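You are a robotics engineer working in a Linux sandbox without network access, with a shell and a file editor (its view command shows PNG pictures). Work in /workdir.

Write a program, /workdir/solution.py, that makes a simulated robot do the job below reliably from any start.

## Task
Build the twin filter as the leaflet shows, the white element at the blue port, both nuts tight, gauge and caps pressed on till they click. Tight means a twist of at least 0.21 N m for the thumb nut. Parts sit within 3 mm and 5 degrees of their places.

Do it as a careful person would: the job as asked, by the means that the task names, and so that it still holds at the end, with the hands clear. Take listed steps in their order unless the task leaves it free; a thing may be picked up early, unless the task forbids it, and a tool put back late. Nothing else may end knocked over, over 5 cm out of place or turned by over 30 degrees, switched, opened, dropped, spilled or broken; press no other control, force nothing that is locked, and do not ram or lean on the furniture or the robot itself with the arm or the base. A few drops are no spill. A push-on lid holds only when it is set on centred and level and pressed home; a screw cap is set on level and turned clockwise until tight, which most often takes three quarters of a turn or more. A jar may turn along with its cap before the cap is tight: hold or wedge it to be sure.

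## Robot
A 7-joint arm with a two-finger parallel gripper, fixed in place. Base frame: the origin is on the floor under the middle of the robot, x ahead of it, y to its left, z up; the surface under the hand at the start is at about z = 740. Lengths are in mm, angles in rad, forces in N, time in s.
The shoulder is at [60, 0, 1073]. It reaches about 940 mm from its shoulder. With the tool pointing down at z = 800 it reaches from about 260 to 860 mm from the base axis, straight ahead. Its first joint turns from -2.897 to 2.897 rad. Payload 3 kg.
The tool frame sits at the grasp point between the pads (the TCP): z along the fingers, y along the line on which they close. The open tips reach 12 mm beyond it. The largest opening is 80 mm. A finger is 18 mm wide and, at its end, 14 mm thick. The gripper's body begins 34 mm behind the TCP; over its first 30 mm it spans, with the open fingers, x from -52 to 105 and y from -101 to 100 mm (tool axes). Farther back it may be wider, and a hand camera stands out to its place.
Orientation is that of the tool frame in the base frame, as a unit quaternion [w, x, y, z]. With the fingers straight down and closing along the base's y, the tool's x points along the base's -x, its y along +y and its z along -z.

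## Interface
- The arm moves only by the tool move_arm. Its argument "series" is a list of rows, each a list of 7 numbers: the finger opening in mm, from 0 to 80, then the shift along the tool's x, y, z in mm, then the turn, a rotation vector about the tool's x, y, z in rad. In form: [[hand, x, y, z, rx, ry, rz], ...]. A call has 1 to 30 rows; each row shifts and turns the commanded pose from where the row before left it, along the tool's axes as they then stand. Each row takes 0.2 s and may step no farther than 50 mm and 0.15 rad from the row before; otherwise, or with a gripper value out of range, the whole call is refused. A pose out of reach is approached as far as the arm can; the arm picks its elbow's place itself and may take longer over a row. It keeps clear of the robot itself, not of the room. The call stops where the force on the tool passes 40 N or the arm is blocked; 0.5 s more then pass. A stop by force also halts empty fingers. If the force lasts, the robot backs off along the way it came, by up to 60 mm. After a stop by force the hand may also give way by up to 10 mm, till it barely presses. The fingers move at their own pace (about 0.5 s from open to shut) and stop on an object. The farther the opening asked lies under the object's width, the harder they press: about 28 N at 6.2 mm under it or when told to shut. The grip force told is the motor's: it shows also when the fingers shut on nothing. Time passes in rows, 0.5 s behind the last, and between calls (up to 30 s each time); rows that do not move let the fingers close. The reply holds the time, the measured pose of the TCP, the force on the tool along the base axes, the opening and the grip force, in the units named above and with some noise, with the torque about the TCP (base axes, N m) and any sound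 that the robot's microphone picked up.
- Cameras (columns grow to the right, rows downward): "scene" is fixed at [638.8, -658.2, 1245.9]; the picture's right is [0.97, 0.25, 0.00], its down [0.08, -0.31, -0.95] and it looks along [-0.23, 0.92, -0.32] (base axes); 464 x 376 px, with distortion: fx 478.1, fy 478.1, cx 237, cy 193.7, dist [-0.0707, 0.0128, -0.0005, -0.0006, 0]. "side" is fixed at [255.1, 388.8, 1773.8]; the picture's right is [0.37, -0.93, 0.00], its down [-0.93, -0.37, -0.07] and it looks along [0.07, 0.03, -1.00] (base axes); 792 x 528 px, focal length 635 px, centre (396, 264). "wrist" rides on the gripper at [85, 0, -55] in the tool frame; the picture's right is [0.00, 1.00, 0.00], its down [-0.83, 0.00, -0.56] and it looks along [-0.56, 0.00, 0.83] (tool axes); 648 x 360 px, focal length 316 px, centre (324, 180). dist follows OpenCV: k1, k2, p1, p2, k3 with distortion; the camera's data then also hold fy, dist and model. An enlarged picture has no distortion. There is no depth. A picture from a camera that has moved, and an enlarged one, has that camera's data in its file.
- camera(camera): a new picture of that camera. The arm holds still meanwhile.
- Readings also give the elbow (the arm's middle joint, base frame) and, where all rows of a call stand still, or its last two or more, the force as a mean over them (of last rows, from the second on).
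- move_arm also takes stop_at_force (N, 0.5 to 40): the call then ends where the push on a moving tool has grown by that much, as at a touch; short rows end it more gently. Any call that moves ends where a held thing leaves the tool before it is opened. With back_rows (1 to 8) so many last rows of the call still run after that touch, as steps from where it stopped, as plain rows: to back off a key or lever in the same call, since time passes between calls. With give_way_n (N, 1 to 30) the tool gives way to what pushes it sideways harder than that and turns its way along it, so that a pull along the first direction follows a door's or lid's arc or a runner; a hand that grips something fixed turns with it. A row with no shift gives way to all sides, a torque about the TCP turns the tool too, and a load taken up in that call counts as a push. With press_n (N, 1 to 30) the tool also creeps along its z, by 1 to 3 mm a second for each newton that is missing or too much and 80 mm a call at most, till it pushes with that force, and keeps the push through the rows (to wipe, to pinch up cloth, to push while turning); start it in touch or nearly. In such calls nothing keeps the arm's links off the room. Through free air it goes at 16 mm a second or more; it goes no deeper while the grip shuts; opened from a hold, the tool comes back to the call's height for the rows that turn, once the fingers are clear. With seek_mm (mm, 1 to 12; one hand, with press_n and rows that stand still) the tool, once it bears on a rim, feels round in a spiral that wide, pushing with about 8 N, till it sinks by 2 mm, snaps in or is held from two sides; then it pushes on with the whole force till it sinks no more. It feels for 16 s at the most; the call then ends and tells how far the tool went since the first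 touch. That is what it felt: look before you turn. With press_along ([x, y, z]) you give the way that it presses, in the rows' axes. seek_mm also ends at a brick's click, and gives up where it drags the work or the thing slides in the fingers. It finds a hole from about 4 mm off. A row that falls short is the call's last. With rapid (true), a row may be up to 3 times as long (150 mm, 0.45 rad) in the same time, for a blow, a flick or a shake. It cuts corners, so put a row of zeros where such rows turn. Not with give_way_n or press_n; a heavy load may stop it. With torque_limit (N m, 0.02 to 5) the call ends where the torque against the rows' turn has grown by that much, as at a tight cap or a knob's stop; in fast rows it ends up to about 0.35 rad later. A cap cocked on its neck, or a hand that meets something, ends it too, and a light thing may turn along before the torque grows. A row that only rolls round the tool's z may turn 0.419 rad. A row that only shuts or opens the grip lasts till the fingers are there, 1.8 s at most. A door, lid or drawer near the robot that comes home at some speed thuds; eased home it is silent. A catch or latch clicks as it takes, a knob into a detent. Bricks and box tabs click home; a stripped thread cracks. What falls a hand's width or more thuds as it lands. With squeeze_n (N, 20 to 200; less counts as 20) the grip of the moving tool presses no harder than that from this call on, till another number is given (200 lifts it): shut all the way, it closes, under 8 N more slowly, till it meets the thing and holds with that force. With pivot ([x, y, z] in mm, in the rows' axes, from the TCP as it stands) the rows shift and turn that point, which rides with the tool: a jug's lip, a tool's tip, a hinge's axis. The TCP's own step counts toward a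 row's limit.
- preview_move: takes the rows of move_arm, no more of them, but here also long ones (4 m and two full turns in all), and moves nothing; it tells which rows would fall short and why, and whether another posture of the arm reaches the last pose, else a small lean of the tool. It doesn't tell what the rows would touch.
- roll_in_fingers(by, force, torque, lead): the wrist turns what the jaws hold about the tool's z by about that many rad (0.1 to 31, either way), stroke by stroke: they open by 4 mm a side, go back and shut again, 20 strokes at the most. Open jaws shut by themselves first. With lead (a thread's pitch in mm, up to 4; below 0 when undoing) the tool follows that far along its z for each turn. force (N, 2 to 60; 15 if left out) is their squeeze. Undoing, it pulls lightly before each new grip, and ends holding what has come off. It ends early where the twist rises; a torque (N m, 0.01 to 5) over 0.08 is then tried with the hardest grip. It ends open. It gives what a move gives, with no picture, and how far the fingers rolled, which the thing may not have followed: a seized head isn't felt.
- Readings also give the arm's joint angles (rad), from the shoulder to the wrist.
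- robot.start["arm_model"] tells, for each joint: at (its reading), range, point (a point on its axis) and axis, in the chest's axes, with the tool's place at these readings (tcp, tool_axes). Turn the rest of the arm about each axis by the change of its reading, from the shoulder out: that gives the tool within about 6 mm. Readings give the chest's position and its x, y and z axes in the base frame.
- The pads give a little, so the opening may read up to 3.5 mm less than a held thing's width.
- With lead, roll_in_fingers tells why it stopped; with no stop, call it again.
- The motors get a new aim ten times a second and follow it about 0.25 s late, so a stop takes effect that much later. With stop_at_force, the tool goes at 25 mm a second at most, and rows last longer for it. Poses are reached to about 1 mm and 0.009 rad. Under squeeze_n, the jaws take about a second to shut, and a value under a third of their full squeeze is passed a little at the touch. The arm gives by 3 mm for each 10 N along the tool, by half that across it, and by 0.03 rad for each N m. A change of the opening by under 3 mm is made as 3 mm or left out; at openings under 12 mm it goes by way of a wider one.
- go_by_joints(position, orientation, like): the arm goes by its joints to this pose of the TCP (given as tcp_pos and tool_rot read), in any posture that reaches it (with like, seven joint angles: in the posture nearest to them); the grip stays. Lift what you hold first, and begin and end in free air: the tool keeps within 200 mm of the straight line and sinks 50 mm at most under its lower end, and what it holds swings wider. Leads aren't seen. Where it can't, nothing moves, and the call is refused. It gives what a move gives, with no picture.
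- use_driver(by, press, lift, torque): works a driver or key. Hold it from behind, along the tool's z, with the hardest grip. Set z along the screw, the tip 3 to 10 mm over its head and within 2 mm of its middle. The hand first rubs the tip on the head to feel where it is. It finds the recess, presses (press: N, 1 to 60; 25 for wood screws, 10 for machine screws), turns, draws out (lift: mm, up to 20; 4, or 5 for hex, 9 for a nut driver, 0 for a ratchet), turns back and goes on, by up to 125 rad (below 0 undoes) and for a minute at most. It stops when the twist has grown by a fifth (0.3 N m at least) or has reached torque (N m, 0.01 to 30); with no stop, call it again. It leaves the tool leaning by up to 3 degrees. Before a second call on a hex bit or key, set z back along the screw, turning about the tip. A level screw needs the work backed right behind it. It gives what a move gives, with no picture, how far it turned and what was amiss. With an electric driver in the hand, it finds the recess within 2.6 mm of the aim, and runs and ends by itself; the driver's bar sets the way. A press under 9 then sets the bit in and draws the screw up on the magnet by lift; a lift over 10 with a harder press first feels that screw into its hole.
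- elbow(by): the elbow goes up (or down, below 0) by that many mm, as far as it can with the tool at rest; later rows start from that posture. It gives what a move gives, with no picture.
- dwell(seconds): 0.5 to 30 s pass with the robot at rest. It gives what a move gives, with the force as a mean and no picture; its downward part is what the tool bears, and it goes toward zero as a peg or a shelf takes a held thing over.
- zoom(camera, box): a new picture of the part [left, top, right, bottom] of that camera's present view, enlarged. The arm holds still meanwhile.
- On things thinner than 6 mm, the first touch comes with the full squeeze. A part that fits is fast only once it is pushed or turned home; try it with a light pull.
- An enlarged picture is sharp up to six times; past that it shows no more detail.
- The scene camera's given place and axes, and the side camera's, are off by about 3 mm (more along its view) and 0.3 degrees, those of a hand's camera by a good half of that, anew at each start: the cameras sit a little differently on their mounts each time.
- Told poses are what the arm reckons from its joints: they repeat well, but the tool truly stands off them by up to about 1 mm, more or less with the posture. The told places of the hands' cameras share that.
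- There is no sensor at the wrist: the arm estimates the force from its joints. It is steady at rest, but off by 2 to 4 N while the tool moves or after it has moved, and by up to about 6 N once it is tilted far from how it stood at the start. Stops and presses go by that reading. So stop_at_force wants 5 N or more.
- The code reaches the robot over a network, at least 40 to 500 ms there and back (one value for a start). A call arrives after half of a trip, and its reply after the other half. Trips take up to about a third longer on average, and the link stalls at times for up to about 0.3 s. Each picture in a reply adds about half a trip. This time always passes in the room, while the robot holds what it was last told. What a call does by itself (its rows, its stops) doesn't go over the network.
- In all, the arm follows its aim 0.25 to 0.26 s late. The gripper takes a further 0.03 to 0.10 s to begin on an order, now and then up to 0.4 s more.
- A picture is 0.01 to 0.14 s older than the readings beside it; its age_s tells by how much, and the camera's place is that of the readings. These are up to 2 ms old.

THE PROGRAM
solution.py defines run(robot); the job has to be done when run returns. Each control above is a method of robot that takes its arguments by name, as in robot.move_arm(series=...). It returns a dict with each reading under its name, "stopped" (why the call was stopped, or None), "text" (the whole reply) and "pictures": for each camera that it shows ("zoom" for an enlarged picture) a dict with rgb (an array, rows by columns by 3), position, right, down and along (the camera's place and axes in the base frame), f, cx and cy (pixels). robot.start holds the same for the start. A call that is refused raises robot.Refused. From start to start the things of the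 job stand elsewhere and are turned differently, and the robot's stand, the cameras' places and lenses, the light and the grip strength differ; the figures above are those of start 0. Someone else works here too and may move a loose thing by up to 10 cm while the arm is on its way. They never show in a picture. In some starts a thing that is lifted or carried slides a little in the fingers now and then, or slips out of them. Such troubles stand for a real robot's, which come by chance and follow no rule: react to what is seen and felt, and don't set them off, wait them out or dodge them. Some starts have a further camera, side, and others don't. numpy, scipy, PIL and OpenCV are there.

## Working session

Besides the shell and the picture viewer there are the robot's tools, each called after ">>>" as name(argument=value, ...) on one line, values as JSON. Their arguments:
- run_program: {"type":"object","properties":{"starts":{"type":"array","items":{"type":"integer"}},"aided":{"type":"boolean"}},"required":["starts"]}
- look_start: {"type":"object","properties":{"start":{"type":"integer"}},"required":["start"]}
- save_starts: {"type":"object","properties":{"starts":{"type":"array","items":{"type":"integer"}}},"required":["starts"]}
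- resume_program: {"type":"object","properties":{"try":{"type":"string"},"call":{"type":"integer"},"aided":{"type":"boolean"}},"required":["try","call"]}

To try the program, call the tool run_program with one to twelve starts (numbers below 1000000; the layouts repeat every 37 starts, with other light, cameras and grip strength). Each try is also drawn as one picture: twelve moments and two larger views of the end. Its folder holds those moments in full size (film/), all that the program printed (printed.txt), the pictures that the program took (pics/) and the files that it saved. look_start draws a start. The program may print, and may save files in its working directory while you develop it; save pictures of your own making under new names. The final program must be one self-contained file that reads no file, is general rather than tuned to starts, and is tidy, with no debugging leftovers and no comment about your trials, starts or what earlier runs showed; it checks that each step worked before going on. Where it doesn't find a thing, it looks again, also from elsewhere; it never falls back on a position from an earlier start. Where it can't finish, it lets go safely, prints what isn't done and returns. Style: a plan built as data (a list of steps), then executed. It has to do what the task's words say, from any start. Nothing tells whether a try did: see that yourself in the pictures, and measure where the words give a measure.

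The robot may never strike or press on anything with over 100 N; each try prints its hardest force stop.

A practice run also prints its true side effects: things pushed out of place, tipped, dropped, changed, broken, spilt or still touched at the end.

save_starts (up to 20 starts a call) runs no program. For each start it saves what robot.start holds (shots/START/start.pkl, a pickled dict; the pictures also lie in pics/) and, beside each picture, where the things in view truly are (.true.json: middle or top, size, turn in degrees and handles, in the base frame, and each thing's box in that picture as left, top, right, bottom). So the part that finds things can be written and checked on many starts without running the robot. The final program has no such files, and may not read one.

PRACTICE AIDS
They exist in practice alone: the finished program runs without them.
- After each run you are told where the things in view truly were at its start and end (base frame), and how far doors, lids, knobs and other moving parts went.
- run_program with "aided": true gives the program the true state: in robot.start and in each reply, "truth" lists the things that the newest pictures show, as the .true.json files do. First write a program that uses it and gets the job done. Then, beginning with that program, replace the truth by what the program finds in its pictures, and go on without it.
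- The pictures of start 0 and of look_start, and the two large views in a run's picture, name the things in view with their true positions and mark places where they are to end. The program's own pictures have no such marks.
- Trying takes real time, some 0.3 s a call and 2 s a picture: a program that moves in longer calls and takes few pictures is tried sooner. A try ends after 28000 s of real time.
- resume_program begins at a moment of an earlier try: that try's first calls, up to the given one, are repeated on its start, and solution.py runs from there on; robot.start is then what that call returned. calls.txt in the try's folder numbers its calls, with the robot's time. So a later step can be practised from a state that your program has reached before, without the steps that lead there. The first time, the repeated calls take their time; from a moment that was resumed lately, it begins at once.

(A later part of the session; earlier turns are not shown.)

View /tmp/a.png

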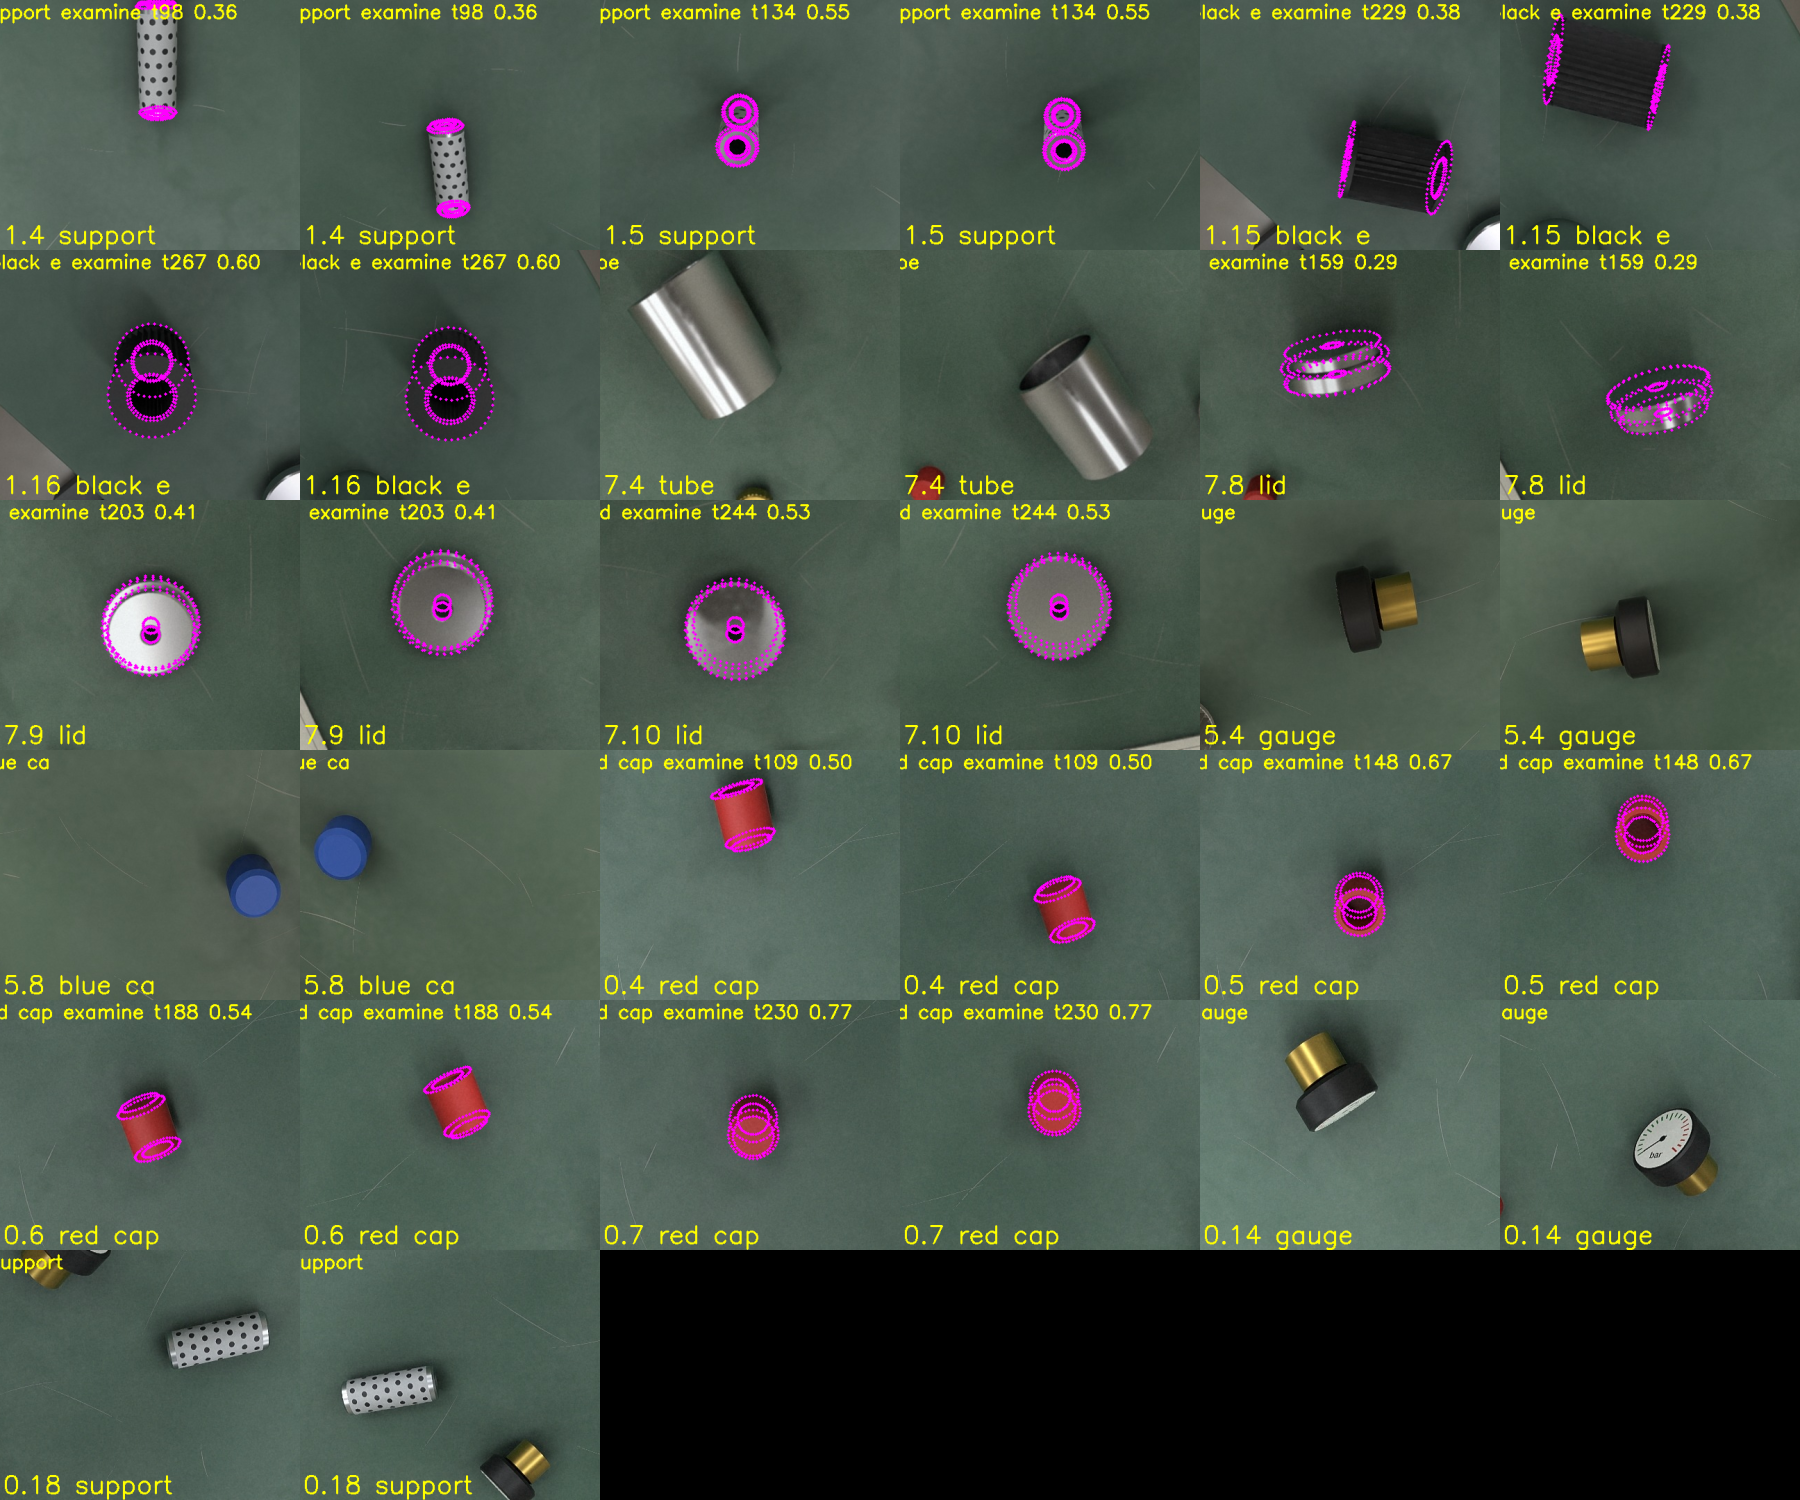

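```bash
cd /workdir/dev; wc -l main.py hooks.py t_topple.py; sed -n 1,420p main.py
```

```text
 1195 main.py
   70 hooks.py
   32 t_topple.py
 1297 total
"""Builds the twin filter, by the hand camera and the arm's sense of force.

Lengths are in mm, angles in rad and forces in N; places are in the base frame.
"""
from dataclasses import dataclass
from functools import lru_cache

import cv2
import numpy as np
from scipy.optimize import least_squares
from scipy.spatial.transform import Rotation

# ------------------------------------------------------------------ the kit and the plan

BENCH, RACK_TOP = 740.0, 753.0
INF = np.inf


@dataclass(frozen=True)
class Kind:
    """A kind of part. All are round and wait upright."""
    name: str
    radius: float
    height: float
    grip: float      # how far under its top face the TCP takes it
    profile: tuple   # its edges in section, from the top round to the bottom: (radius, depth)
    rims: tuple      # the radii of the edges that show from afar
    face: tuple      # the radii between which its colour is read
    colour: tuple    # the bounds of that colour, as Overview.tones gives it
    count: int = 1

    @property
    def circles(self):
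        """The edges of its top face."""
        return tuple(edge for edge in self.profile if edge[1] < 2.5)

    @property
    def width(self):
        """What the fingers close on: a ring is taken by its cord."""
        return self.height if self is RING else 2 * self.radius

    @property
    def reversible(self):
        return self.profile == both_ends(self.height, *self.circles)

    def drop(self, tilt):
        """How far its lowest point lies under the middle of its top face."""
        return max(depth * np.cos(tilt) + radius * abs(np.sin(tilt))
                   for radius, depth in (*self.profile, (0, self.height)))


def both_ends(height, *edges):
    return edges + tuple((radius, height - depth) for radius, depth in edges[::-1])


WHITE = ((0.35, -0.3, -0.25), (INF, -0.06, 0.25))
STEEL = ((-0.5, -0.3, -0.25), (INF, -0.07, 0.25))
BLACK = ((-INF, -0.3, -0.25), (0.15, -0.07, 0.25))
SHADE = ((-INF, -0.17, -0.25), (-0.1, INF, 0.25))
BRASS = ((-0.3, -0.2, 0.0), (INF, INF, INF))
BLUE = ((-INF, -INF, -INF), (INF, INF, -0.35))
RED = ((-INF, -INF, 0.35), (INF, -0.2, INF))

ELEMENT = (21, 55, 1, both_ends(55, (10.6, 1), (11.8, 0), (21, 0.5)), (21, 11), (13, 19))
CAP = (10.5, 22, 0, ((8.5, 0), (10.5, 2), (10.5, 22), (7, 22)), (10.3,), (0, 8))

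RING = Kind("seal ring", 29, 4, -4.5, ((27, 2),), (25, 29), (26, 28), RED, 2)
CORE = Kind("support core", 10, 55, 1, both_ends(55, (4.6, 1.4), (5.8, 0), (8.8, 0), (10, 1.4)),
            (10, 5), (6.5, 9), STEEL, 2)
WHITE_ELEMENT = Kind("white element", *ELEMENT, WHITE)
BLACK_ELEMENT = Kind("black element", *ELEMENT, BLACK)
TUBE = Kind("tube", 28, 70, 6, both_ends(70, (25, 1.3), (25.8, 0), (28, 0.7)), (28, 25.5), (0, 22), SHADE, 2)
LID = Kind("lid", 28, 16, -4.5, ((4.6, 1), (27, 0), (28, 1), (28, 9), (24.5, 9), (24.5, 16), (4.6, 16)),
           (28, 4.75), (8, 25), STEEL, 2)
NUT = Kind("thumb nut", 15, 17, 2, ((4.2, 0), (14, 0), (15, 1), (15, 11), (9, 11), (9, 17), (4.2, 17)),
           (15, 4), (7, 13), BRASS, 2)
GAUGE = Kind("gauge", 19, 33, 0, ((17, 0), (19, 1.8), (19, 16), (10, 16), (10, 33), (5, 33)),
             (19, 16.5), (0, 13), WHITE)
BLUE_CAP = Kind("blue cap", *CAP, BLUE)
RED_CAP = Kind("red cap", *CAP, RED)
KINDS = (RING, CORE, WHITE_ELEMENT, BLACK_ELEMENT, TUBE, LID, NUT, GAUGE, BLUE_CAP, RED_CAP)


@dataclass(frozen=True)
class Site:
    """A stud or a nipple on the manifold."""
    name: str
    at: tuple        # along and across the manifold, from its middle
    top: float       # the height of its tip
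    radius: float
    tip: tuple       # the edges of its tip, as Kind.circles
    foot: tuple      # the edges to aim by, and their height


PLATE, PLATE_TOP = (145, 50), 766
BOSS_RADIUS, BOSS_TOP = 24.3, 777
STUD = (863, 4, ((3, 0), (4, 1)), (((22.5, 0), (24.3, 1.8)), BOSS_TOP))
PORT = (785, 7, ((5.3, 0), (6.8, 1.5)), (((5.3, 0), (6.8, 1.5), (12, 15)), 785))
BLUE_PORT = Site("blue port", (-118, 12), *PORT)
BLUE_STUD = Site("stud at the blue port", (-55, 12), *STUD)
GAUGE_PORT = Site("gauge port", (0, -30), 785, 5, ((3.3, 0), (4.8, 1.5)), (((3.3, 0), (4.8, 1.5)), 785))
RED_STUD = Site("stud at the red port", (55, 12), *STUD)
RED_PORT = Site("red port", (118, 12), *PORT)
SITES = (BLUE_PORT, BLUE_STUD, GAUGE_PORT, RED_STUD, RED_PORT)


@dataclass(frozen=True)
class Step:
    action: str      # the method of Job that fits the part
    kind: Kind
    site: Site
    top: float       # the height of the part's top face once it is home


PLAN = [
    Step("hook_on", RING, BLUE_STUD, 770),
    Step("hook_on", RING, RED_STUD, 770),
    Step("slide_on", CORE, BLUE_STUD, 832),
    Step("slide_on", CORE, RED_STUD, 832),
    Step("slide_on", WHITE_ELEMENT, BLUE_STUD, 832),
    Step("slide_on", BLACK_ELEMENT, RED_STUD, 832),
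    Step("slide_on", TUBE, BLUE_STUD, 840),
    Step("slide_on", TUBE, RED_STUD, 840),
    Step("slide_on", LID, BLUE_STUD, 849),
    Step("slide_on", LID, RED_STUD, 849),
    Step("screw_on", NUT, BLUE_STUD, 866),
    Step("screw_on", NUT, RED_STUD, 866),
    Step("press_on", GAUGE, GAUGE_PORT, 804),
    Step("press_on", BLUE_CAP, BLUE_PORT, 793),
    Step("press_on", RED_CAP, RED_PORT, 793),
]

TRIES = 5            # for each step
NUT_TORQUE = 0.35    # N m
NUT_PITCH = 1.25
RING_LEAN = 0.6      # lets the stud pass the hand while a ring goes down it
CLEAR = 880.0        # over everything on the manifold
LOOK = 895.0         # the TCP's height for a close look
CRUISE = 955.0       # the empty hand's height on the way
CARRY_STRIDE = 30    # per row, with a part in the fingers


class Setback(Exception):
    """Something didn't go as meant."""


# ------------------------------------------------------------------ geometry

UP = np.array([0.0, 0.0, 1.0])


def turn(vector):
    return Rotation.from_rotvec(vector).as_matrix()


def unit(angle):
    return np.array([np.cos(angle), np.sin(angle)])


def attitude(yaw, lean=0.0):
    """Tool axes with the camera side toward yaw, and the fingers leaning that way."""
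    x = np.array([*unit(yaw), 0.0])
    return np.stack([x, np.cross(x, UP), -UP], 1) @ turn([0, lean, 0])


def all_round(lean):
    return [attitude(yaw, lean) for yaw in np.arange(0, 2 * np.pi, 0.07)]


def yaw_and_lean(axes):
    yaw = np.arctan2(axes[0, 1], -axes[1, 1])
    return yaw, np.arctan2(axes[:2, 2] @ unit(yaw), -axes[2, 2])


def on_manifold(pose, at):
    """The place of a point of a manifold that stands at pose (x, y, yaw)."""
    return pose[:2] + at[0] * unit(pose[2]) + at[1] * unit(pose[2] + np.pi / 2)


def on_plate(pose, places):
    ways = (places[..., :2] - pose[:2]) @ np.array([unit(pose[2]), unit(pose[2] + np.pi / 2)]).T
    return (np.abs(ways) < PLATE).all(-1)


def shell(x0, x1, y0, y1, z0, z1):
    """Points on the sides and the front of a box in the tool frame."""
    sides = [np.linspace(a, b, int((b - a) / 7) + 2) for a, b in ((x0, x1), (y0, y1), (z0, z1))]
    points = np.stack(np.meshgrid(*sides, indexing="ij"), -1)
    outer = np.ones(points.shape[:3], bool)
    outer[1:-1, 1:-1, :-1] = False
    return points[outer]


CAMERA = np.array([85.0, 0.0, -55.0])
BODY = np.vstack([shell(*box) for box in (
    (-18, 18, -102, 102, -45, -35), (-21, 21, -102, 102, -70, -62), (-25, 25, -102, 102, -95, -88),
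    (-52, -29, -16, 16, -84, -46), (88, 102, -13, 13, -56, -49), (76, 111, -13, 13, -84, -58),
    (30, 80, -6, 6, -84, -72), (-44, 44, -30, 30, -114, -108))])
FINGER = np.vstack([shell(*box) for box in (
    (-9.5, 9.5, 0, 14.5, -7, 12), (-11, 11, 8, 21, -20, -8), (-11, 11, 12, 27, -34, -18))])


def hand_points(opening):
    finger = FINGER + [0, opening / 2, 0]
    return np.vstack([BODY, finger, finger * [1, -1, 1]])


# ------------------------------------------------------------------ seeing

class View:
    """A picture of the hand camera, and where it was taken from."""

    def __init__(self, picture, tool_axes, mount):
        self.picture, self.tool_axes, self.fields = picture, tool_axes, {}
        self.logs = np.log(picture["rgb"].astype(np.float32) + 10)
        self.correct(mount)

    def correct(self, mount):
        """Allows for the camera's shift and turn on its mount (tool axes)."""
        told, tool = self.picture, self.tool_axes
        axes = np.array([told["right"], told["down"], told["along"]]) @ tool @ turn(-mount[3:]) @ tool.T
        lens = np.array([[told["f"], 0, told["cx"] - 0.5], [0, told["f"], told["cy"] - 0.5], [0, 0, 1]])
        self.eye = told["position"] + tool @ mount[:3]
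        self.matrix = lens @ axes

    def project(self, points):
        rays = (points - self.eye) @ self.matrix.T
        return rays[..., :2] / rays[..., 2:]

    def ground(self, pixels, z):
        """The points at height z that these pixels show."""
        rays = np.insert(pixels, 2, 1, -1) @ np.linalg.inv(self.matrix).T
        return self.eye + rays * (z - self.eye[2]) / rays[..., 2:]

    def field(self, point, blur, cord):
        """How strongly edges, or a ring's red cord, run across each direction, at a scale of blur mm."""
        if (blur, cord) not in self.fields:
            scale = self.picture["f"] / np.linalg.norm(point - self.eye)
            self.fields[blur, cord] = self.cord(2.3 * scale) if cord else self.edges(max(1.0, blur * scale))
        return self.fields[blur, cord]

    def edges(self, sigma):
        xx, yy, xy = gradient_products(cv2.GaussianBlur(self.logs, (0, 0), sigma))
        peak = cv2.dilate(xx + yy, np.ones((2 * int(1.5 * sigma) + 1,) * 2))
        return cv2.merge([xx - yy, 2 * xy]) / (peak + (0.04 / sigma) ** 2)[..., None]

    def cord(self, sigma):
        red = cv2.GaussianBlur(np.clip((self.logs[..., 0] - self.logs[..., 1] - 0.3) * 5, 0, 1), (0, 0), sigma)
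        xx, yy, xy = (cv2.Sobel(red, -1, *order) / 4 for order in ((2, 0), (0, 2), (1, 1)))
        return cv2.merge([yy - xx, -2 * xy]) * sigma ** 2 / 0.45


def gradient_products(image):
    gx, gy = cv2.Scharr(image, -1, 1, 0) / 32, cv2.Scharr(image, -1, 0, 1) / 32
    return (gx * gx).sum(-1), (gy * gy).sum(-1), (gx * gy).sum(-1)


def outline(profile, eye):
    """Points on the edges of a round thing that show from eye, and the edges' directions (its own frame)."""
    out = unit(np.linspace(0, 2 * np.pi, 40, endpoint=False)).T
    section = [(0, profile[0][1]), *profile, (0, profile[-1][1])]
    points, along, faces = [], [], []
    for (r0, d0), (r1, d1) in zip(section, section[1:]):
        faces.append((d1 - d0) * (out @ eye[:2] - r0) - (r1 - r0) * (eye[2] - d0) > 0)
        if r0 == r1 and r0 < np.hypot(*eye[:2]):        # a wall shows by its two sides
            for side in (-1, 1):
                angle = np.arctan2(eye[1], eye[0]) + side * np.arccos(r0 / np.hypot(*eye[:2]))
                depths = np.arange(d0 + 0.7, d1, 1.5)
                points += [[*(r0 * unit(angle)), depth] for depth in depths]
                along += [[0, 0, 1]] * len(depths)
    for (radius, depth), before, after in zip(profile, faces, faces[1:]):
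        points += [[radius * x, radius * y, depth] for x, y in out[before | after]]
        along += [[-y, x, 0] for x, y in out[before | after]]
    return np.array(points), np.array(along)


def agreement(views, profile, axes, tops, blur):
    """The share of a round thing's outline that the views show, for each of these places of its top."""
    middle, shares = tops.mean(0), 0
    for view in views:
        points, along = (part @ axes.T for part in outline(profile, (view.eye - middle) @ axes))
        way = view.project(middle + points + 0.1 * along) - view.project(middle + points)
        across = np.float32(-unit(2 * np.arctan2(way[:, 1], way[:, 0])).T)
        rays = np.float32((tops - view.eye) @ view.matrix.T)[:, None] + np.float32(points @ view.matrix.T)
        field = view.field(middle, blur, profile == RING.profile)
        seen = cv2.remap(field, rays[..., :2] / rays[..., 2:], None, cv2.INTER_LINEAR)
        shares = shares + seen.reshape(len(tops), -1) @ across.ravel() / len(points)
    return shares / len(views)


def ticks(span, step):
    return np.arange(-np.ceil(span / step), np.ceil(span / step) + 1) * step


def lattice(spans, step):
    return np.stack(np.meshgrid(*(ticks(span, step) for span in spans)), -1).reshape(-1, len(spans))


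def fit(views, profile, top, spans, axes=attitude(0), lean=0.0):
    """Fits a round thing to the views, and gives the middle of its top, its lean and the share seen.

    It searches by spans along the three axes and, in mm at its far edge, in lean about the second.
    """
    size, spans, best = np.hypot(*np.max(profile, 0)), np.array(spans, float), 0
    for step in (1.6, 0.5, 0.2) if profile == RING.profile else (0.8, 0.2):
        tops, leans = top + lattice(spans[:3], step) @ axes.T, lean + ticks(spans[3], step) / size
        shares = np.array([agreement(views, profile, axes @ turn([0, one, 0]), tops, 0.65 * step) for one in leans])
        i, j = np.unravel_index(shares.argmax(), shares.shape)
        top, lean, best, spans = tops[j], leans[i], max(best, shares.max()), np.minimum(spans, 1.25 * step)
    return top, lean, best


class Overview(View):
    """A whole picture from high up, with its colours taken against the bench's green."""
    FINGERS = np.array([[278, 252], [378, 252], [386, 300], [440, 360], [216, 360], [270, 300]])

    def __init__(self, picture, tool_axes, mount):
        super().__init__(picture, tool_axes, mount)
        red, green, blue = cv2.split(self.logs)
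        tones = cv2.merge([(red + green + blue) / 3, green - (red + blue) / 2, red - blue])
        soft = cv2.blur(tones, (3, 3))
        greens = (soft[..., 1] > 0.09) & (np.abs(soft[..., 2]) < 0.3)
        bench = np.median(soft[greens], 0) if greens.sum() > 2000 else np.float32([4.7, 0.17, 0])
        self.tones = tones - bench      # lightness, greenness and warmth
        light, greenness, warmth = cv2.split(soft - bench)
        self.valid = np.pad(np.ones(np.subtract(light.shape, 4), np.float32), 2)
        cv2.fillPoly(self.valid, [self.FINGERS], 0)
        self.bare = self.valid * ((greenness > -0.085) & (np.abs(warmth) < 0.2) & (light < 0.5))


class Chart:
    """The bench from above, put together from overviews."""
    CELL = 1.5

    def __init__(self, views):
        self.views = views
        eyes = np.array([view.eye[:2] for view in views])
        self.corner = eyes.min(0) - 440
        self.size = tuple(((eyes.max(0) + 440 - self.corner) / self.CELL).astype(int))
        y, x = np.mgrid[-36:37, -36:37].astype(np.float32) * self.CELL
        self.radius, self.angle = np.hypot(x, y), np.arctan2(y, x)
        self.free = self.covered = self.heights = None

    def place(self, row, column):
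        return self.corner + self.CELL * np.stack([column, row], -1)

    def read(self, image, places):
        column, row = np.clip((places[..., :2] - self.corner) / self.CELL, 0, np.subtract(self.size, 1)).T
        return image[row.astype(int), column.astype(int)]

    def flatten(self, view, image, z):
        cells = np.c_[self.CELL * np.eye(3)[:, :2], [*self.corner, z] - view.eye]
        return cv2.warpPerspective(image, view.matrix @ cells, self.size,
                                   flags=cv2.INTER_LINEAR | cv2.WARP_INVERSE_MAP)

    @lru_cache(maxsize=1)
    def layer(self, z):
        """The mean over the views, at height z, of edge directions, bare bench and tones."""
        total, weight = 0, 1e-3
        for view in self.views:
            tones = self.flatten(view, view.tones, z)
            valid = cv2.erode(self.flatten(view, view.valid, z), None)[..., None]
            xx, yy, xy = gradient_products(tones)
            strength = xx + yy + 0.04 ** 2
            total = total + valid * cv2.merge([(xx - yy) / strength, 2 * xy / strength,
                                               self.flatten(view, view.bare, z), *cv2.split(tones)])
            weight = weight + valid
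        total = total / weight
        return total[..., :2], total[..., 2], total[..., 3:]

    def band(self, image, inner, outer):
        kernel = np.float32((self.radius >= inner) & (self.radius <= outer))
        return cv2.filter2D(image, -1, kernel / kernel.sum())

    def peaks(self, score, least, apart):
        """The highest scores that lie so far apart, with their places."""
        found = []
        while score.max() > least and len(found) < 8:
            row, column = np.unravel_index(score.argmax(), score.shape)
            found.append((score.max(), self.place(row, column)))
            cv2.circle(score, (int(column), int(row)), int(apart / self.CELL), 0, -1)
        return found

    def sightings(self, kind, floor):
        """The likeliest places of upright parts of a kind, as (score, kind, top)."""
        z = floor + kind.height
        edges, bare, tones = self.layer(z)
        score = 0
        for radius in kind.rims:
            ring = np.exp(-(self.radius - radius) ** 2 / 2)
            ring /= ring.sum() * len(kind.rims)
            score += cv2.filter2D(edges[..., 0], -1, ring * np.cos(2 * self.angle))
            score += cv2.filter2D(edges[..., 1], -1, ring * np.sin(2 * self.angle))
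        colour = self.band(tones, *kind.face)
        score *= ((colour > kind.colour[0]) & (colour < kind.colour[1])).all(-1)
        if kind is not RING:
            score *= self.band(bare, kind.radius + 5, kind.radius + 20) > 0.25
        return [(value, kind, np.array([*place, z])) for value, place in self.peaks(score, 0.42, 18)]

    def rails(self, ring):
        """The direction of the rack under a ring."""
        edges = self.layer(RACK_TOP - 5)[0]
        best = (0, None)
        strip = np.mgrid[-25:106:3, -46:47].reshape(2, -1).T      # the rack runs on to one side of the ring
        for angle in np.radians(np.arange(0, 360, 6)):
            field = self.read(edges, on_manifold(np.array([*ring[:2], angle]), strip.T[..., None])).mean(0)
            best = max(best, (-field @ unit(2 * angle), np.arctan2(-field[1], -field[0]) / 2))
        return best[1]

    def manifold(self):
        """The pose of the plate: a rectangle with bare bench round it, blue at its first end."""
        _, bare, tones = self.layer(PLATE_TOP)
        coarse = cv2.resize(bare, None, fx=0.5, fy=0.5, interpolation=cv2.INTER_AREA)
        offsets = np.mgrid[-60:61, -60:61][::-1].transpose(1, 2, 0) * 2 * self.CELL
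        best = (0.45, None)
        for yaw in np.radians(np.arange(0, 180, 2)):
            outside = np.maximum(np.abs(offsets @ unit(yaw)) - PLATE[0],
                                 np.abs(offsets @ unit(yaw + np.pi / 2)) - PLATE[1])
            border, inside = (outside > 0) & (outside < 12), (outside < 0) & (outside > -12)
            score = cv2.filter2D(coarse, -1, np.float32(border / border.sum() - inside / inside.sum()))
```

```bash
cd /workdir/dev; sed -n 420,820p main.py
```

```text
            score = cv2.filter2D(coarse, -1, np.float32(border / border.sum() - inside / inside.sum()))
            if score.max() > best[0]:
                row, column = np.unravel_index(score.argmax(), score.shape)
                best = (score.max(), np.array([*self.place(2 * row + 0.5, 2 * column + 0.5), yaw]))
        if best[1] is None:
            return None
        warmth = self.band(tones[..., 2], 0, 14)

        def contrast(pose):
            ports = np.array([on_manifold(pose, port.at) for port in (BLUE_PORT, RED_PORT)])
            return np.diff(self.read(warmth, ports))[0]
        return max(best[1], best[1] + [0, 0, np.pi], key=contrast)

    def scenery(self, manifold, hub):
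        """Maps the bare bench, what covers it off the manifold, and large things such as the leaflet."""
        def disc(diameter):
            return cv2.getStructuringElement(cv2.MORPH_ELLIPSE, (int(diameter / self.CELL) | 1,) * 2)
        def shifted(image, way):
            return cv2.warpAffine(image, np.c_[np.eye(2), way / self.CELL], self.size)

        def anywhere(masks):
            return np.uint8(np.max([self.flatten(view, mask, BENCH) for view, mask in masks], 0) > 0.5)
        bare = anywhere((view, view.bare) for view in self.views)
        _, labels, stats, _ = cv2.connectedComponentsWithStats(cv2.morphologyEx(bare, cv2.MORPH_OPEN, disc(10)))
        cells = np.argwhere(labels == 1 + stats[1:, cv2.CC_STAT_AREA].argmax())
        ways = self.place(*cells.T) - hub
        back = ways[np.linalg.norm(ways, axis=1).argmin()]
        back /= np.linalg.norm(back)
        bench = cv2.fillConvexPoly(np.zeros_like(bare), cv2.convexHull(np.int32(cells[:, ::-1])), 1)
        tall = (bench | shifted(bench, 200 * back)) & anywhere((view, view.valid) for view in self.views) & (1 - bare)
        tones = self.layer(BENCH)[2]
        tall[(tones[..., 0] < -0.2) & (tones[..., 2] > -0.25)] = 0
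        plate = [on_manifold(manifold, np.add(PLATE, 15) * way) for way in ((1, 1), (1, -1), (-1, -1), (-1, 1))]
        self.covered = cv2.erode(bench, disc(20)) & (1 - bare)
        for mask in (tall, self.covered):
            cv2.fillConvexPoly(mask, np.int32((plate - self.corner) / self.CELL), 0)
        tall = cv2.morphologyEx(tall, cv2.MORPH_CLOSE, disc(8))
        tall &= cv2.dilate(cv2.morphologyEx(tall, cv2.MORPH_OPEN, disc(66)), disc(32))
        tall = cv2.dilate(cv2.morphologyEx(tall, cv2.MORPH_CLOSE, disc(40)), disc(10))
        self.heights, deep = BENCH + 15.0 * tall, tall
        for depth in range(4, 132, 4):      # the leaflet leans back, away from the robot
            deep = deep & shifted(tall, depth * back)
            self.heights += 8 * deep
        self.free = cv2.distanceTransform(bare & bench, cv2.DIST_L2, 5) * self.CELL

    def leftovers(self, parts, known=np.zeros((0, 2))):
        """The covered places that are neither these parts nor near the known places."""
        mask = np.zeros_like(self.covered)
        mask[tuple(np.clip(np.int32((known - self.corner) / self.CELL), 0, np.subtract(self.size, 1)).T[::-1])] = 1
        mask = cv2.dilate(mask, None, iterations=3)
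        for part in parts:
            cv2.circle(mask, np.int32((part.middle[:2] - self.corner) / self.CELL).tolist(),
                       int((part.kind.radius + 8) / self.CELL), 1, -1)
        return self.covered & (1 - mask)


# ------------------------------------------------------------------ the arm

class Arm:
    """Moves the hand between poses of the base frame, and takes pictures with it."""
    TWISTS = (-1.7, 3.3)     # the range of the hand's yaw, from where the camera faces the robot

    def __init__(self, robot):
        self.robot = robot
        self.sounds = ""
        self.note(robot.start)
        self.aimed = self.axes       # the commanded attitude, along which the rows are counted
        self.opening = min(80.0, self.gap)
        self.shoulder = np.add(robot.start["chest position"], robot.start["arm_model"]["point"][0])
        self.mount = np.zeros(6)
        self.lens = View(robot.start["pictures"]["wrist"], self.axes, self.mount).matrix @ self.axes

    def note(self, reply):
        w, *xyz = reply["tool_rot"]
        self.at, self.axes = np.array(reply["tcp_pos"], float), Rotation.from_quat([*xyz, w]).as_matrix()
        self.gap, self.stopped, self.joints = reply["finger_gap"], reply.get("stopped"), reply["joint angles"]
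        self.sounds += str(reply.get("heard", ""))
        return reply

    def polar(self, at, axes):
        """A pose as bearing, radius and height about the shoulder, and the hand's twist and lean."""
        x, y = at[:2] - self.shoulder[:2]
        bearing, (yaw, lean) = np.arctan2(y, x), yaw_and_lean(axes)
        twist = (yaw - bearing - np.pi + 2.35) % (2 * np.pi) - 2.35
        return np.array([bearing, np.hypot(x, y), at[2], twist, lean])

    def pose(self, bearing, radius, z, twist, lean):
        at = np.array([*(self.shoulder[:2] + radius * unit(bearing)), z])
        return at, attitude(bearing + np.pi + twist, lean)

    def reach_to_spare(self, at, axes):
        """How far a pose lies within what the elbow and the wrist allow, in mm."""
        way = at - 210 * axes[:, 2] - self.shoulder
        outward = way - (way @ axes[:, 2]) * axes[:, 2]
        wrist = way - 88 * outward / np.linalg.norm(outward)
        distance, level = np.linalg.norm(wrist), np.linalg.norm(wrist[:2])
        at_wrist = np.arccos(np.clip((393 ** 2 + distance ** 2 - 327 ** 2) / (2 * 393 * distance), -1, 1))
        forearm = np.arctan2(level, -wrist[2]) - at_wrist - 0.21       # from straight down
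        bend = forearm - np.arctan2(axes[:2, 2] @ wrist[:2] / level, -axes[2, 2])
        return min(717 - distance, distance - 200, 60 * (bend + 0.45))

    def move(self, *poses, stride=45.0, **options):
        """Goes straight from pose to pose, and tells whether it got through."""
        at, axes, rows = self.at, self.aimed, []
        for goal, goal_axes in poses:
            spin = Rotation.from_matrix(axes.T @ goal_axes).as_rotvec()
            count = int(np.ceil(max(1, np.linalg.norm(goal - at) / stride, np.linalg.norm(spin) / 0.14)))
            for _ in range(count):
                rows.append([float(v) for v in (self.opening, *((goal - at) / count @ axes), *(spin / count))])
                axes = axes @ turn(spin / count)
            at = goal
        for first in range(0, len(rows), 30):
            self.note(self.robot.move_arm(series=rows[first:first + 30], **options))
            if self.stopped:
                break
        off = Rotation.from_matrix(axes.T @ self.axes).as_rotvec()
        self.aimed = axes @ turn(off * (0.3 if np.linalg.norm(off) < 0.02 else 1))
        return not self.stopped and self.near(at, 6 + 0.25 * len(rows))

    def near(self, at, limit):
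        return np.linalg.norm(self.at - at) < limit

    def go(self, *poses, stride=45.0):
        """A move through free air."""
        if not (self.move(*poses, stride=stride) or not self.stopped and self.near(poses[-1][0], 25)
                and self.move(poses[-1], stride=stride)):
            raise Setback(f"the arm didn't get through ({self.stopped or 'out of reach'})")

    def sweep(self, *corners, stride=44):
        """Goes round the shoulder from one polar pose to the next."""
        here, poses = self.polar(self.at, self.axes), []
        for there in corners:
            way = there - here
            length = np.linalg.norm([way[0] * max(here[1], there[1]), way[1], way[2]])
            count = int(np.ceil(max(length / stride, np.hypot(way[0] + way[3], way[4]) / 0.135)))
            poses += [self.pose(*(here + way * (i + 1) / count)) for i in range(count)]
            here = there
        self.go(*poses)

    def travel(self, at, axes, z=CRUISE, stride=44):
        """Goes up, round the shoulder at a middling radius, and down to a pose."""
        here, there = self.polar(self.at, self.axes), self.polar(at, axes)
        corners = np.array([here, here, there, there, there])
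        corners[:4, 2] = np.maximum(corners[:4, 2], z)
        if abs(here[0] - there[0]) > 0.1:
            corners[1:3, 1] = np.clip(corners[1:3, 1], 380, 620)
        self.sweep(*corners, stride=stride)

    def unwind(self):
        """Brings the elbow back over the line to the hand, if it has wandered off."""
        if abs(self.joints[2]) > 0.9:
            bearing, _, _, twist, _ = self.polar(self.at, self.axes)
            self.travel(*self.pose(bearing, 480, 1060, twist, 0.0))
            *xyz, w = Rotation.from_matrix(self.axes).as_quat()
            like = [bearing, -0.1, 0, 2.1, 0, 0.7, -twist]
            try:
                self.note(self.robot.go_by_joints(position=self.at.tolist(), orientation=[float(v) for v in (w, *xyz)],
                                                  like=[float(angle) for angle in like]))
            except self.robot.Refused:
                return
            self.aimed = self.axes

    def rise(self, z):
        self.go((np.array([*self.at[:2], max(z, self.at[2])]), self.axes), stride=30)

    def hold(self, opening=None, rows=2, **options):
        """Stands still, while the fingers move or the tool presses."""
        self.opening = self.opening if opening is None else opening
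        self.note(self.robot.move_arm(series=[[float(self.opening), 0, 0, 0, 0, 0, 0]] * rows, **options))
        if options:
            self.aimed = self.axes

    def press(self, force, rows, **options):
        self.hold(rows=rows, press_n=force, press_along=[float(v) for v in -UP @ self.axes], **options)

    def roll(self, by, lead, **options):
        self.note(self.robot.roll_in_fingers(by=by, lead=lead, **options))
        self.aimed = self.axes

    def overview(self):
        return Overview(self.robot.camera(camera="wrist")["pictures"]["wrist"], self.axes, self.mount)

    def zoom(self, point, radius):
        """An enlarged picture of what lies within radius of a point, if that is in sight."""
        u, v, depth = self.lens @ ((point - self.at) @ self.axes - CAMERA)
        u, v, half = u / depth, v / depth, max(30, radius * 330 / depth)
        if not (depth > 0 and 10 < u < 638 and 10 < v < 350):
            return None
        box = [max(0, u - 1.8 * half), max(0, v - half), min(648, u + 1.8 * half), min(360, v + half)]
        reply = self.robot.zoom(camera="wrist", box=[float(edge) for edge in box])
        return View(reply["pictures"]["zoom"], self.axes, self.mount)


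# ------------------------------------------------------------------ the job

@dataclass(eq=False)
class Part:
    """A loose part."""
    kind: Kind
    top: np.ndarray           # the middle of its top face
    tilt: float = 0.0         # from upright
    heading: float = None     # the way to its top if it lies, or the way of the rails under a ring

    @property
    def axes(self):
        return attitude(self.heading or 0.0, -self.tilt)

    @property
    def middle(self):
        return self.top + self.axes[:, 2] * self.kind.height / 2

    def reversed(self):
        return Part(self.kind, 2 * self.middle - self.top, self.tilt, self.heading + np.pi)


@dataclass
class Hold:
    """A part in the fingers."""
    kind: Kind
    top: np.ndarray           # the middle of its top face, in the tool frame
    lean: float               # the hand's lean at which it is upright
    seen: tuple = None        # how the camera last saw it


class Job:
    FOUND = 0.38     # the share of an outline that counts as seeing it

    def __init__(self, robot):
        self.arm = Arm(robot)
        self.done = []           # steps
        self.loose = []          # parts
        self.held = None
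        self.manifold = None     # its pose
        self.chart = None
        self.clutter = None      # the places that are covered by things other than parts
        self.setbacks = 0        # in the present step
        self.at_site = False     # whether the step's part may be on its site
        self.random = np.random.default_rng(0)

    # -------------------------------------------------------------- finding things

    def look_over_bench(self):
        """Overviews of the whole bench; after setbacks they are taken from other places."""
        arm, views = self.arm, []
        arm.opening = 0
        arm.unwind()
        start = arm.polar(arm.at, arm.axes)
        arm.sweep(np.array([*start[:2], max(start[2], CRUISE), *start[3:]]),
                  np.array([start[0], 570, 1110, *start[3:]]))
        ahead, seen, station = {0}, set(), 0
        while ahead:
            station = min(ahead, key=lambda k: abs(k - station) + 0.1 * k)
            seen.add(station)
            bearing = start[0] + 0.35 * (station - 0.4 * self.setbacks % 1)
            arm.sweep(np.array([bearing, 570, 1110, np.pi / 2, 0.6]))
            views.append(arm.overview())
            bench = views[-1].ground(np.argwhere(views[-1].bare[::4, ::4])[:, ::-1] * 4.0, BENCH)
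            ways = (bench - arm.shoulder)[:, :2] @ [1, 1j] / np.exp(1j * bearing)
            for side, beyond in ((-1, 0.25), (1, -0.05)):       # the fingers hide part of the second side
                goes_on = ((np.abs(ways) < 900) & (side * np.angle(ways) > beyond)).sum() > 300
                if abs(bearing + 0.35 * side) < 2.3 and (goes_on or not any(v.bare.mean() > 0.1 for v in views)):
                    ahead.add(station + side)
            ahead -= seen
        return views

    def survey(self):
        """Finds the manifold and the loose parts."""
        lost_at, before = self.arm.at, self.loose
        chart = Chart(self.look_over_bench())
        manifold = chart.manifold()
        if manifold is None:
            raise Setback("the manifold wasn't found")
        chart.scenery(manifold, self.arm.shoulder[:2])
        if self.manifold is None or max(np.linalg.norm(self.tip(s, manifold) - self.tip(s)) for s in SITES) > 5:
            self.calibrate(manifold)
        self.chart, self.loose = chart, []
        sighted = self.sort_out()
        if self.clutter is None:
            self.loose = sighted
            if not self.missing():
                self.clutter = chart.place(*np.nonzero(chart.leftovers([p for p in sighted if p.kind is not RING])))
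            return
        self.loose = [part for part in sighted if any(
            old.kind is part.kind and not old.tilt and np.linalg.norm(old.top - part.top) < 7 for old in before)]
        for kind in self.missing():
            self.search(kind, [part.top for part in sighted if part.kind is kind and part not in self.loose], lost_at)

    def missing(self):
        """The kind of each part that is neither fitted nor found."""
        known = [thing.kind for thing in self.done + self.loose]
        return [kind for kind in KINDS for _ in range(kind.count - known.count(kind))]

    def sort_out(self):
        """Gives each spot off the manifold to the missing part that fits it best, if that stands upright."""
        missing, parts = self.missing(), []
        sightings = [one for kind in KINDS if kind in missing
                     for floor in ((RACK_TOP, BENCH) if kind is RING else (BENCH,))
                     for one in self.chart.sightings(kind, floor)]
        for _, kind, top in sorted(sightings, key=lambda one: -one[0]):
            taken = any(np.linalg.norm((top - part.top)[:2]) < 0.8 * (kind.radius + part.kind.radius) for part in parts)
            if kind in missing and not taken and not on_plate(self.manifold, top):
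                missing.remove(kind)
                parts.append(Part(kind, top, 0.0, self.chart.rails(top) if kind is RING and top[2] > RACK_TOP else None))
        return parts

    def search(self, kind, sightings, lost_at):
        """Looks for a part that has moved or fallen: at its sightings, at new things on the bench, on the plate."""
        def distance(spot):
            return np.linalg.norm(spot[:2] - lost_at[:2])
        new = self.chart.band(np.float32(self.chart.leftovers(self.loose, self.clutter)), 0, 14)
        spots = sightings + sorted((place for _, place in self.chart.peaks(new, 0.2, 45)), key=distance)[:4]
        spots += sorted((on_manifold(self.manifold, (x, 0)) for x in (-108, -36, 36, 108)), key=distance)
        for spot in spots:
            if all(np.linalg.norm(spot[:2] - part.middle[:2]) > 12 for part in self.loose) and self.examine(kind, spot):
                return

    def look_round(self, place):
        """Brings the camera to four sides of a place in turn."""
        arm = self.arm
        bearing, radius = arm.polar(np.array([*place[:2], 0]), arm.axes)[:2]
        twists = (-1.5, 0.0, 1.57, 3.1)
        for twist in twists if arm.polar(arm.at, arm.axes)[3] < 0.8 else twists[::-1]:
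            arm.travel(*arm.pose(bearing, np.clip(radius, 340, 690), CRUISE, twist, 0.0))
            yield

    def examine(self, kind, spot):
        """Works out whether and how a part of a kind rests near a spot, and notes it among the loose parts."""
        span = 50 if on_plate(self.manifold, spot) else 30
        spot = np.array([*spot[:2], BENCH + 20])
        views = [self.arm.zoom(spot, span + max(kind.radius, kind.height / 2) + 8) for _ in self.look_round(spot)]
        views = [view for view in views if view]
        middles = spot + lattice((span, span, 0), 2.2)
        middles[:, 2] = np.where(on_plate(self.manifold, middles), PLATE_TOP, BENCH)
        ways = [(0.0, None)] + [(np.pi, None)] * (kind is not RING and not kind.reversible)
        ways += [(np.pi / 2, heading) for heading in np.arange(0, np.pi * (2 - kind.reversible), 0.1) if kind is not RING]
        guesses = []
        for tilt, heading in ways if views else ():
            axes = attitude(heading or 0.0, -tilt)
            tops = middles - axes[:, 2] * [1, 1, 0] * kind.height / 2 + kind.drop(tilt) * UP
            shares = agreement(views, kind.profile, axes, tops, 1.4)
            guesses.append((shares.max() + (tilt != np.pi / 2), Part(kind, tops[shares.argmax()], tilt, heading)))
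        best = (self.FOUND - 0.1, None)
        for _, part in sorted(guesses, key=lambda guess: -guess[0])[:12]:
            part.top, _, share = fit(views, kind.profile, part.top, (2.4, 2.4, 0, 0),
                                     attitude(part.heading or 0.0), -part.tilt)
            if share > best[0] and all(np.linalg.norm(part.middle - other.middle) > 15 for other in self.loose):
                best = (share, part)
        part = best[1]
        if part:
            self.loose.append(part)
        return part

    def tip(self, site, manifold=None):
        return np.array([*on_manifold(self.manifold if manifold is None else manifold, site.at), site.top])

    def landmark(self, site):
        """The edges of the highest thing at a site, and their height."""
        marks = [(step.kind.circles, step.top) for step in self.done if step.site is site]
        return max([(site.tip, site.top), *marks], key=lambda mark: mark[1])

    def calibrate(self, manifold):
        """Measures the manifold from four sides and, the first time, how the camera sits on the hand."""
        arm, shots = self.arm, []
        for _ in self.look_round(manifold):
            for site in SITES:
                circles, z = self.landmark(site)
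                view = arm.zoom(np.array([*on_manifold(manifold, site.at), z]), max(circles)[0] + 15)
                shots += [(site, circles, z, view)] if view else []
        mount, firmness = arm.mount, 1 if self.manifold is None else 100
        for span in (8, 1.5):
            pixels = [view.project(fit([view], circles, np.array([*on_manifold(manifold, site.at), z]),
                                       (span, span, 0, 0))[0]) for site, circles, z, view in shots]

            def misses(guess):
                errors = [(guess[3:] - arm.mount) * np.repeat([0.05, 30], 3) * firmness]
                for (site, _, z, view), pixel in zip(shots, pixels):
                    view.correct(guess[3:])
                    errors.append(view.ground(pixel, z)[:2] - on_manifold(guess[:3], site.at))
                return np.concatenate(errors)
            result = least_squares(misses, [*manifold, *mount], loss="soft_l1", f_scale=0.3,
                                   x_scale=[1, 1, 0.01, 1, 1, 1, 0.005, 0.005, 0.005])
            manifold, mount = result.x[:3], result.x[3:]
            errors = np.abs(misses(result.x))
        if np.percentile(errors, 75) > 0.6:
            raise Setback("the manifold doesn't look as it should")
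        self.manifold, arm.mount = manifold, mount

    @staticmethod
    def look_pose(point, radius, axes, z):
        """The pose at height z in which the camera looks down on a disc as steeply as it can."""
        yaw, lean = yaw_and_lean(axes)
        camera = axes @ CAMERA
        aside = max(0.0, (z + camera[2] - point[2]) * np.tan(0.11 - lean) + radius + 8)
        return np.array([*(point[:2] + aside * unit(yaw) - camera[:2]), z]), axes

    def find(self, circles, point, span, least=FOUND):
        """Where these circles are seen near a point, or None."""
        view = self.arm.zoom(point, max(circles)[0] + span + 5)
        if view is None:
            return None
        found, _, share = fit([view], circles, point, (span, span, 0, 0))
```

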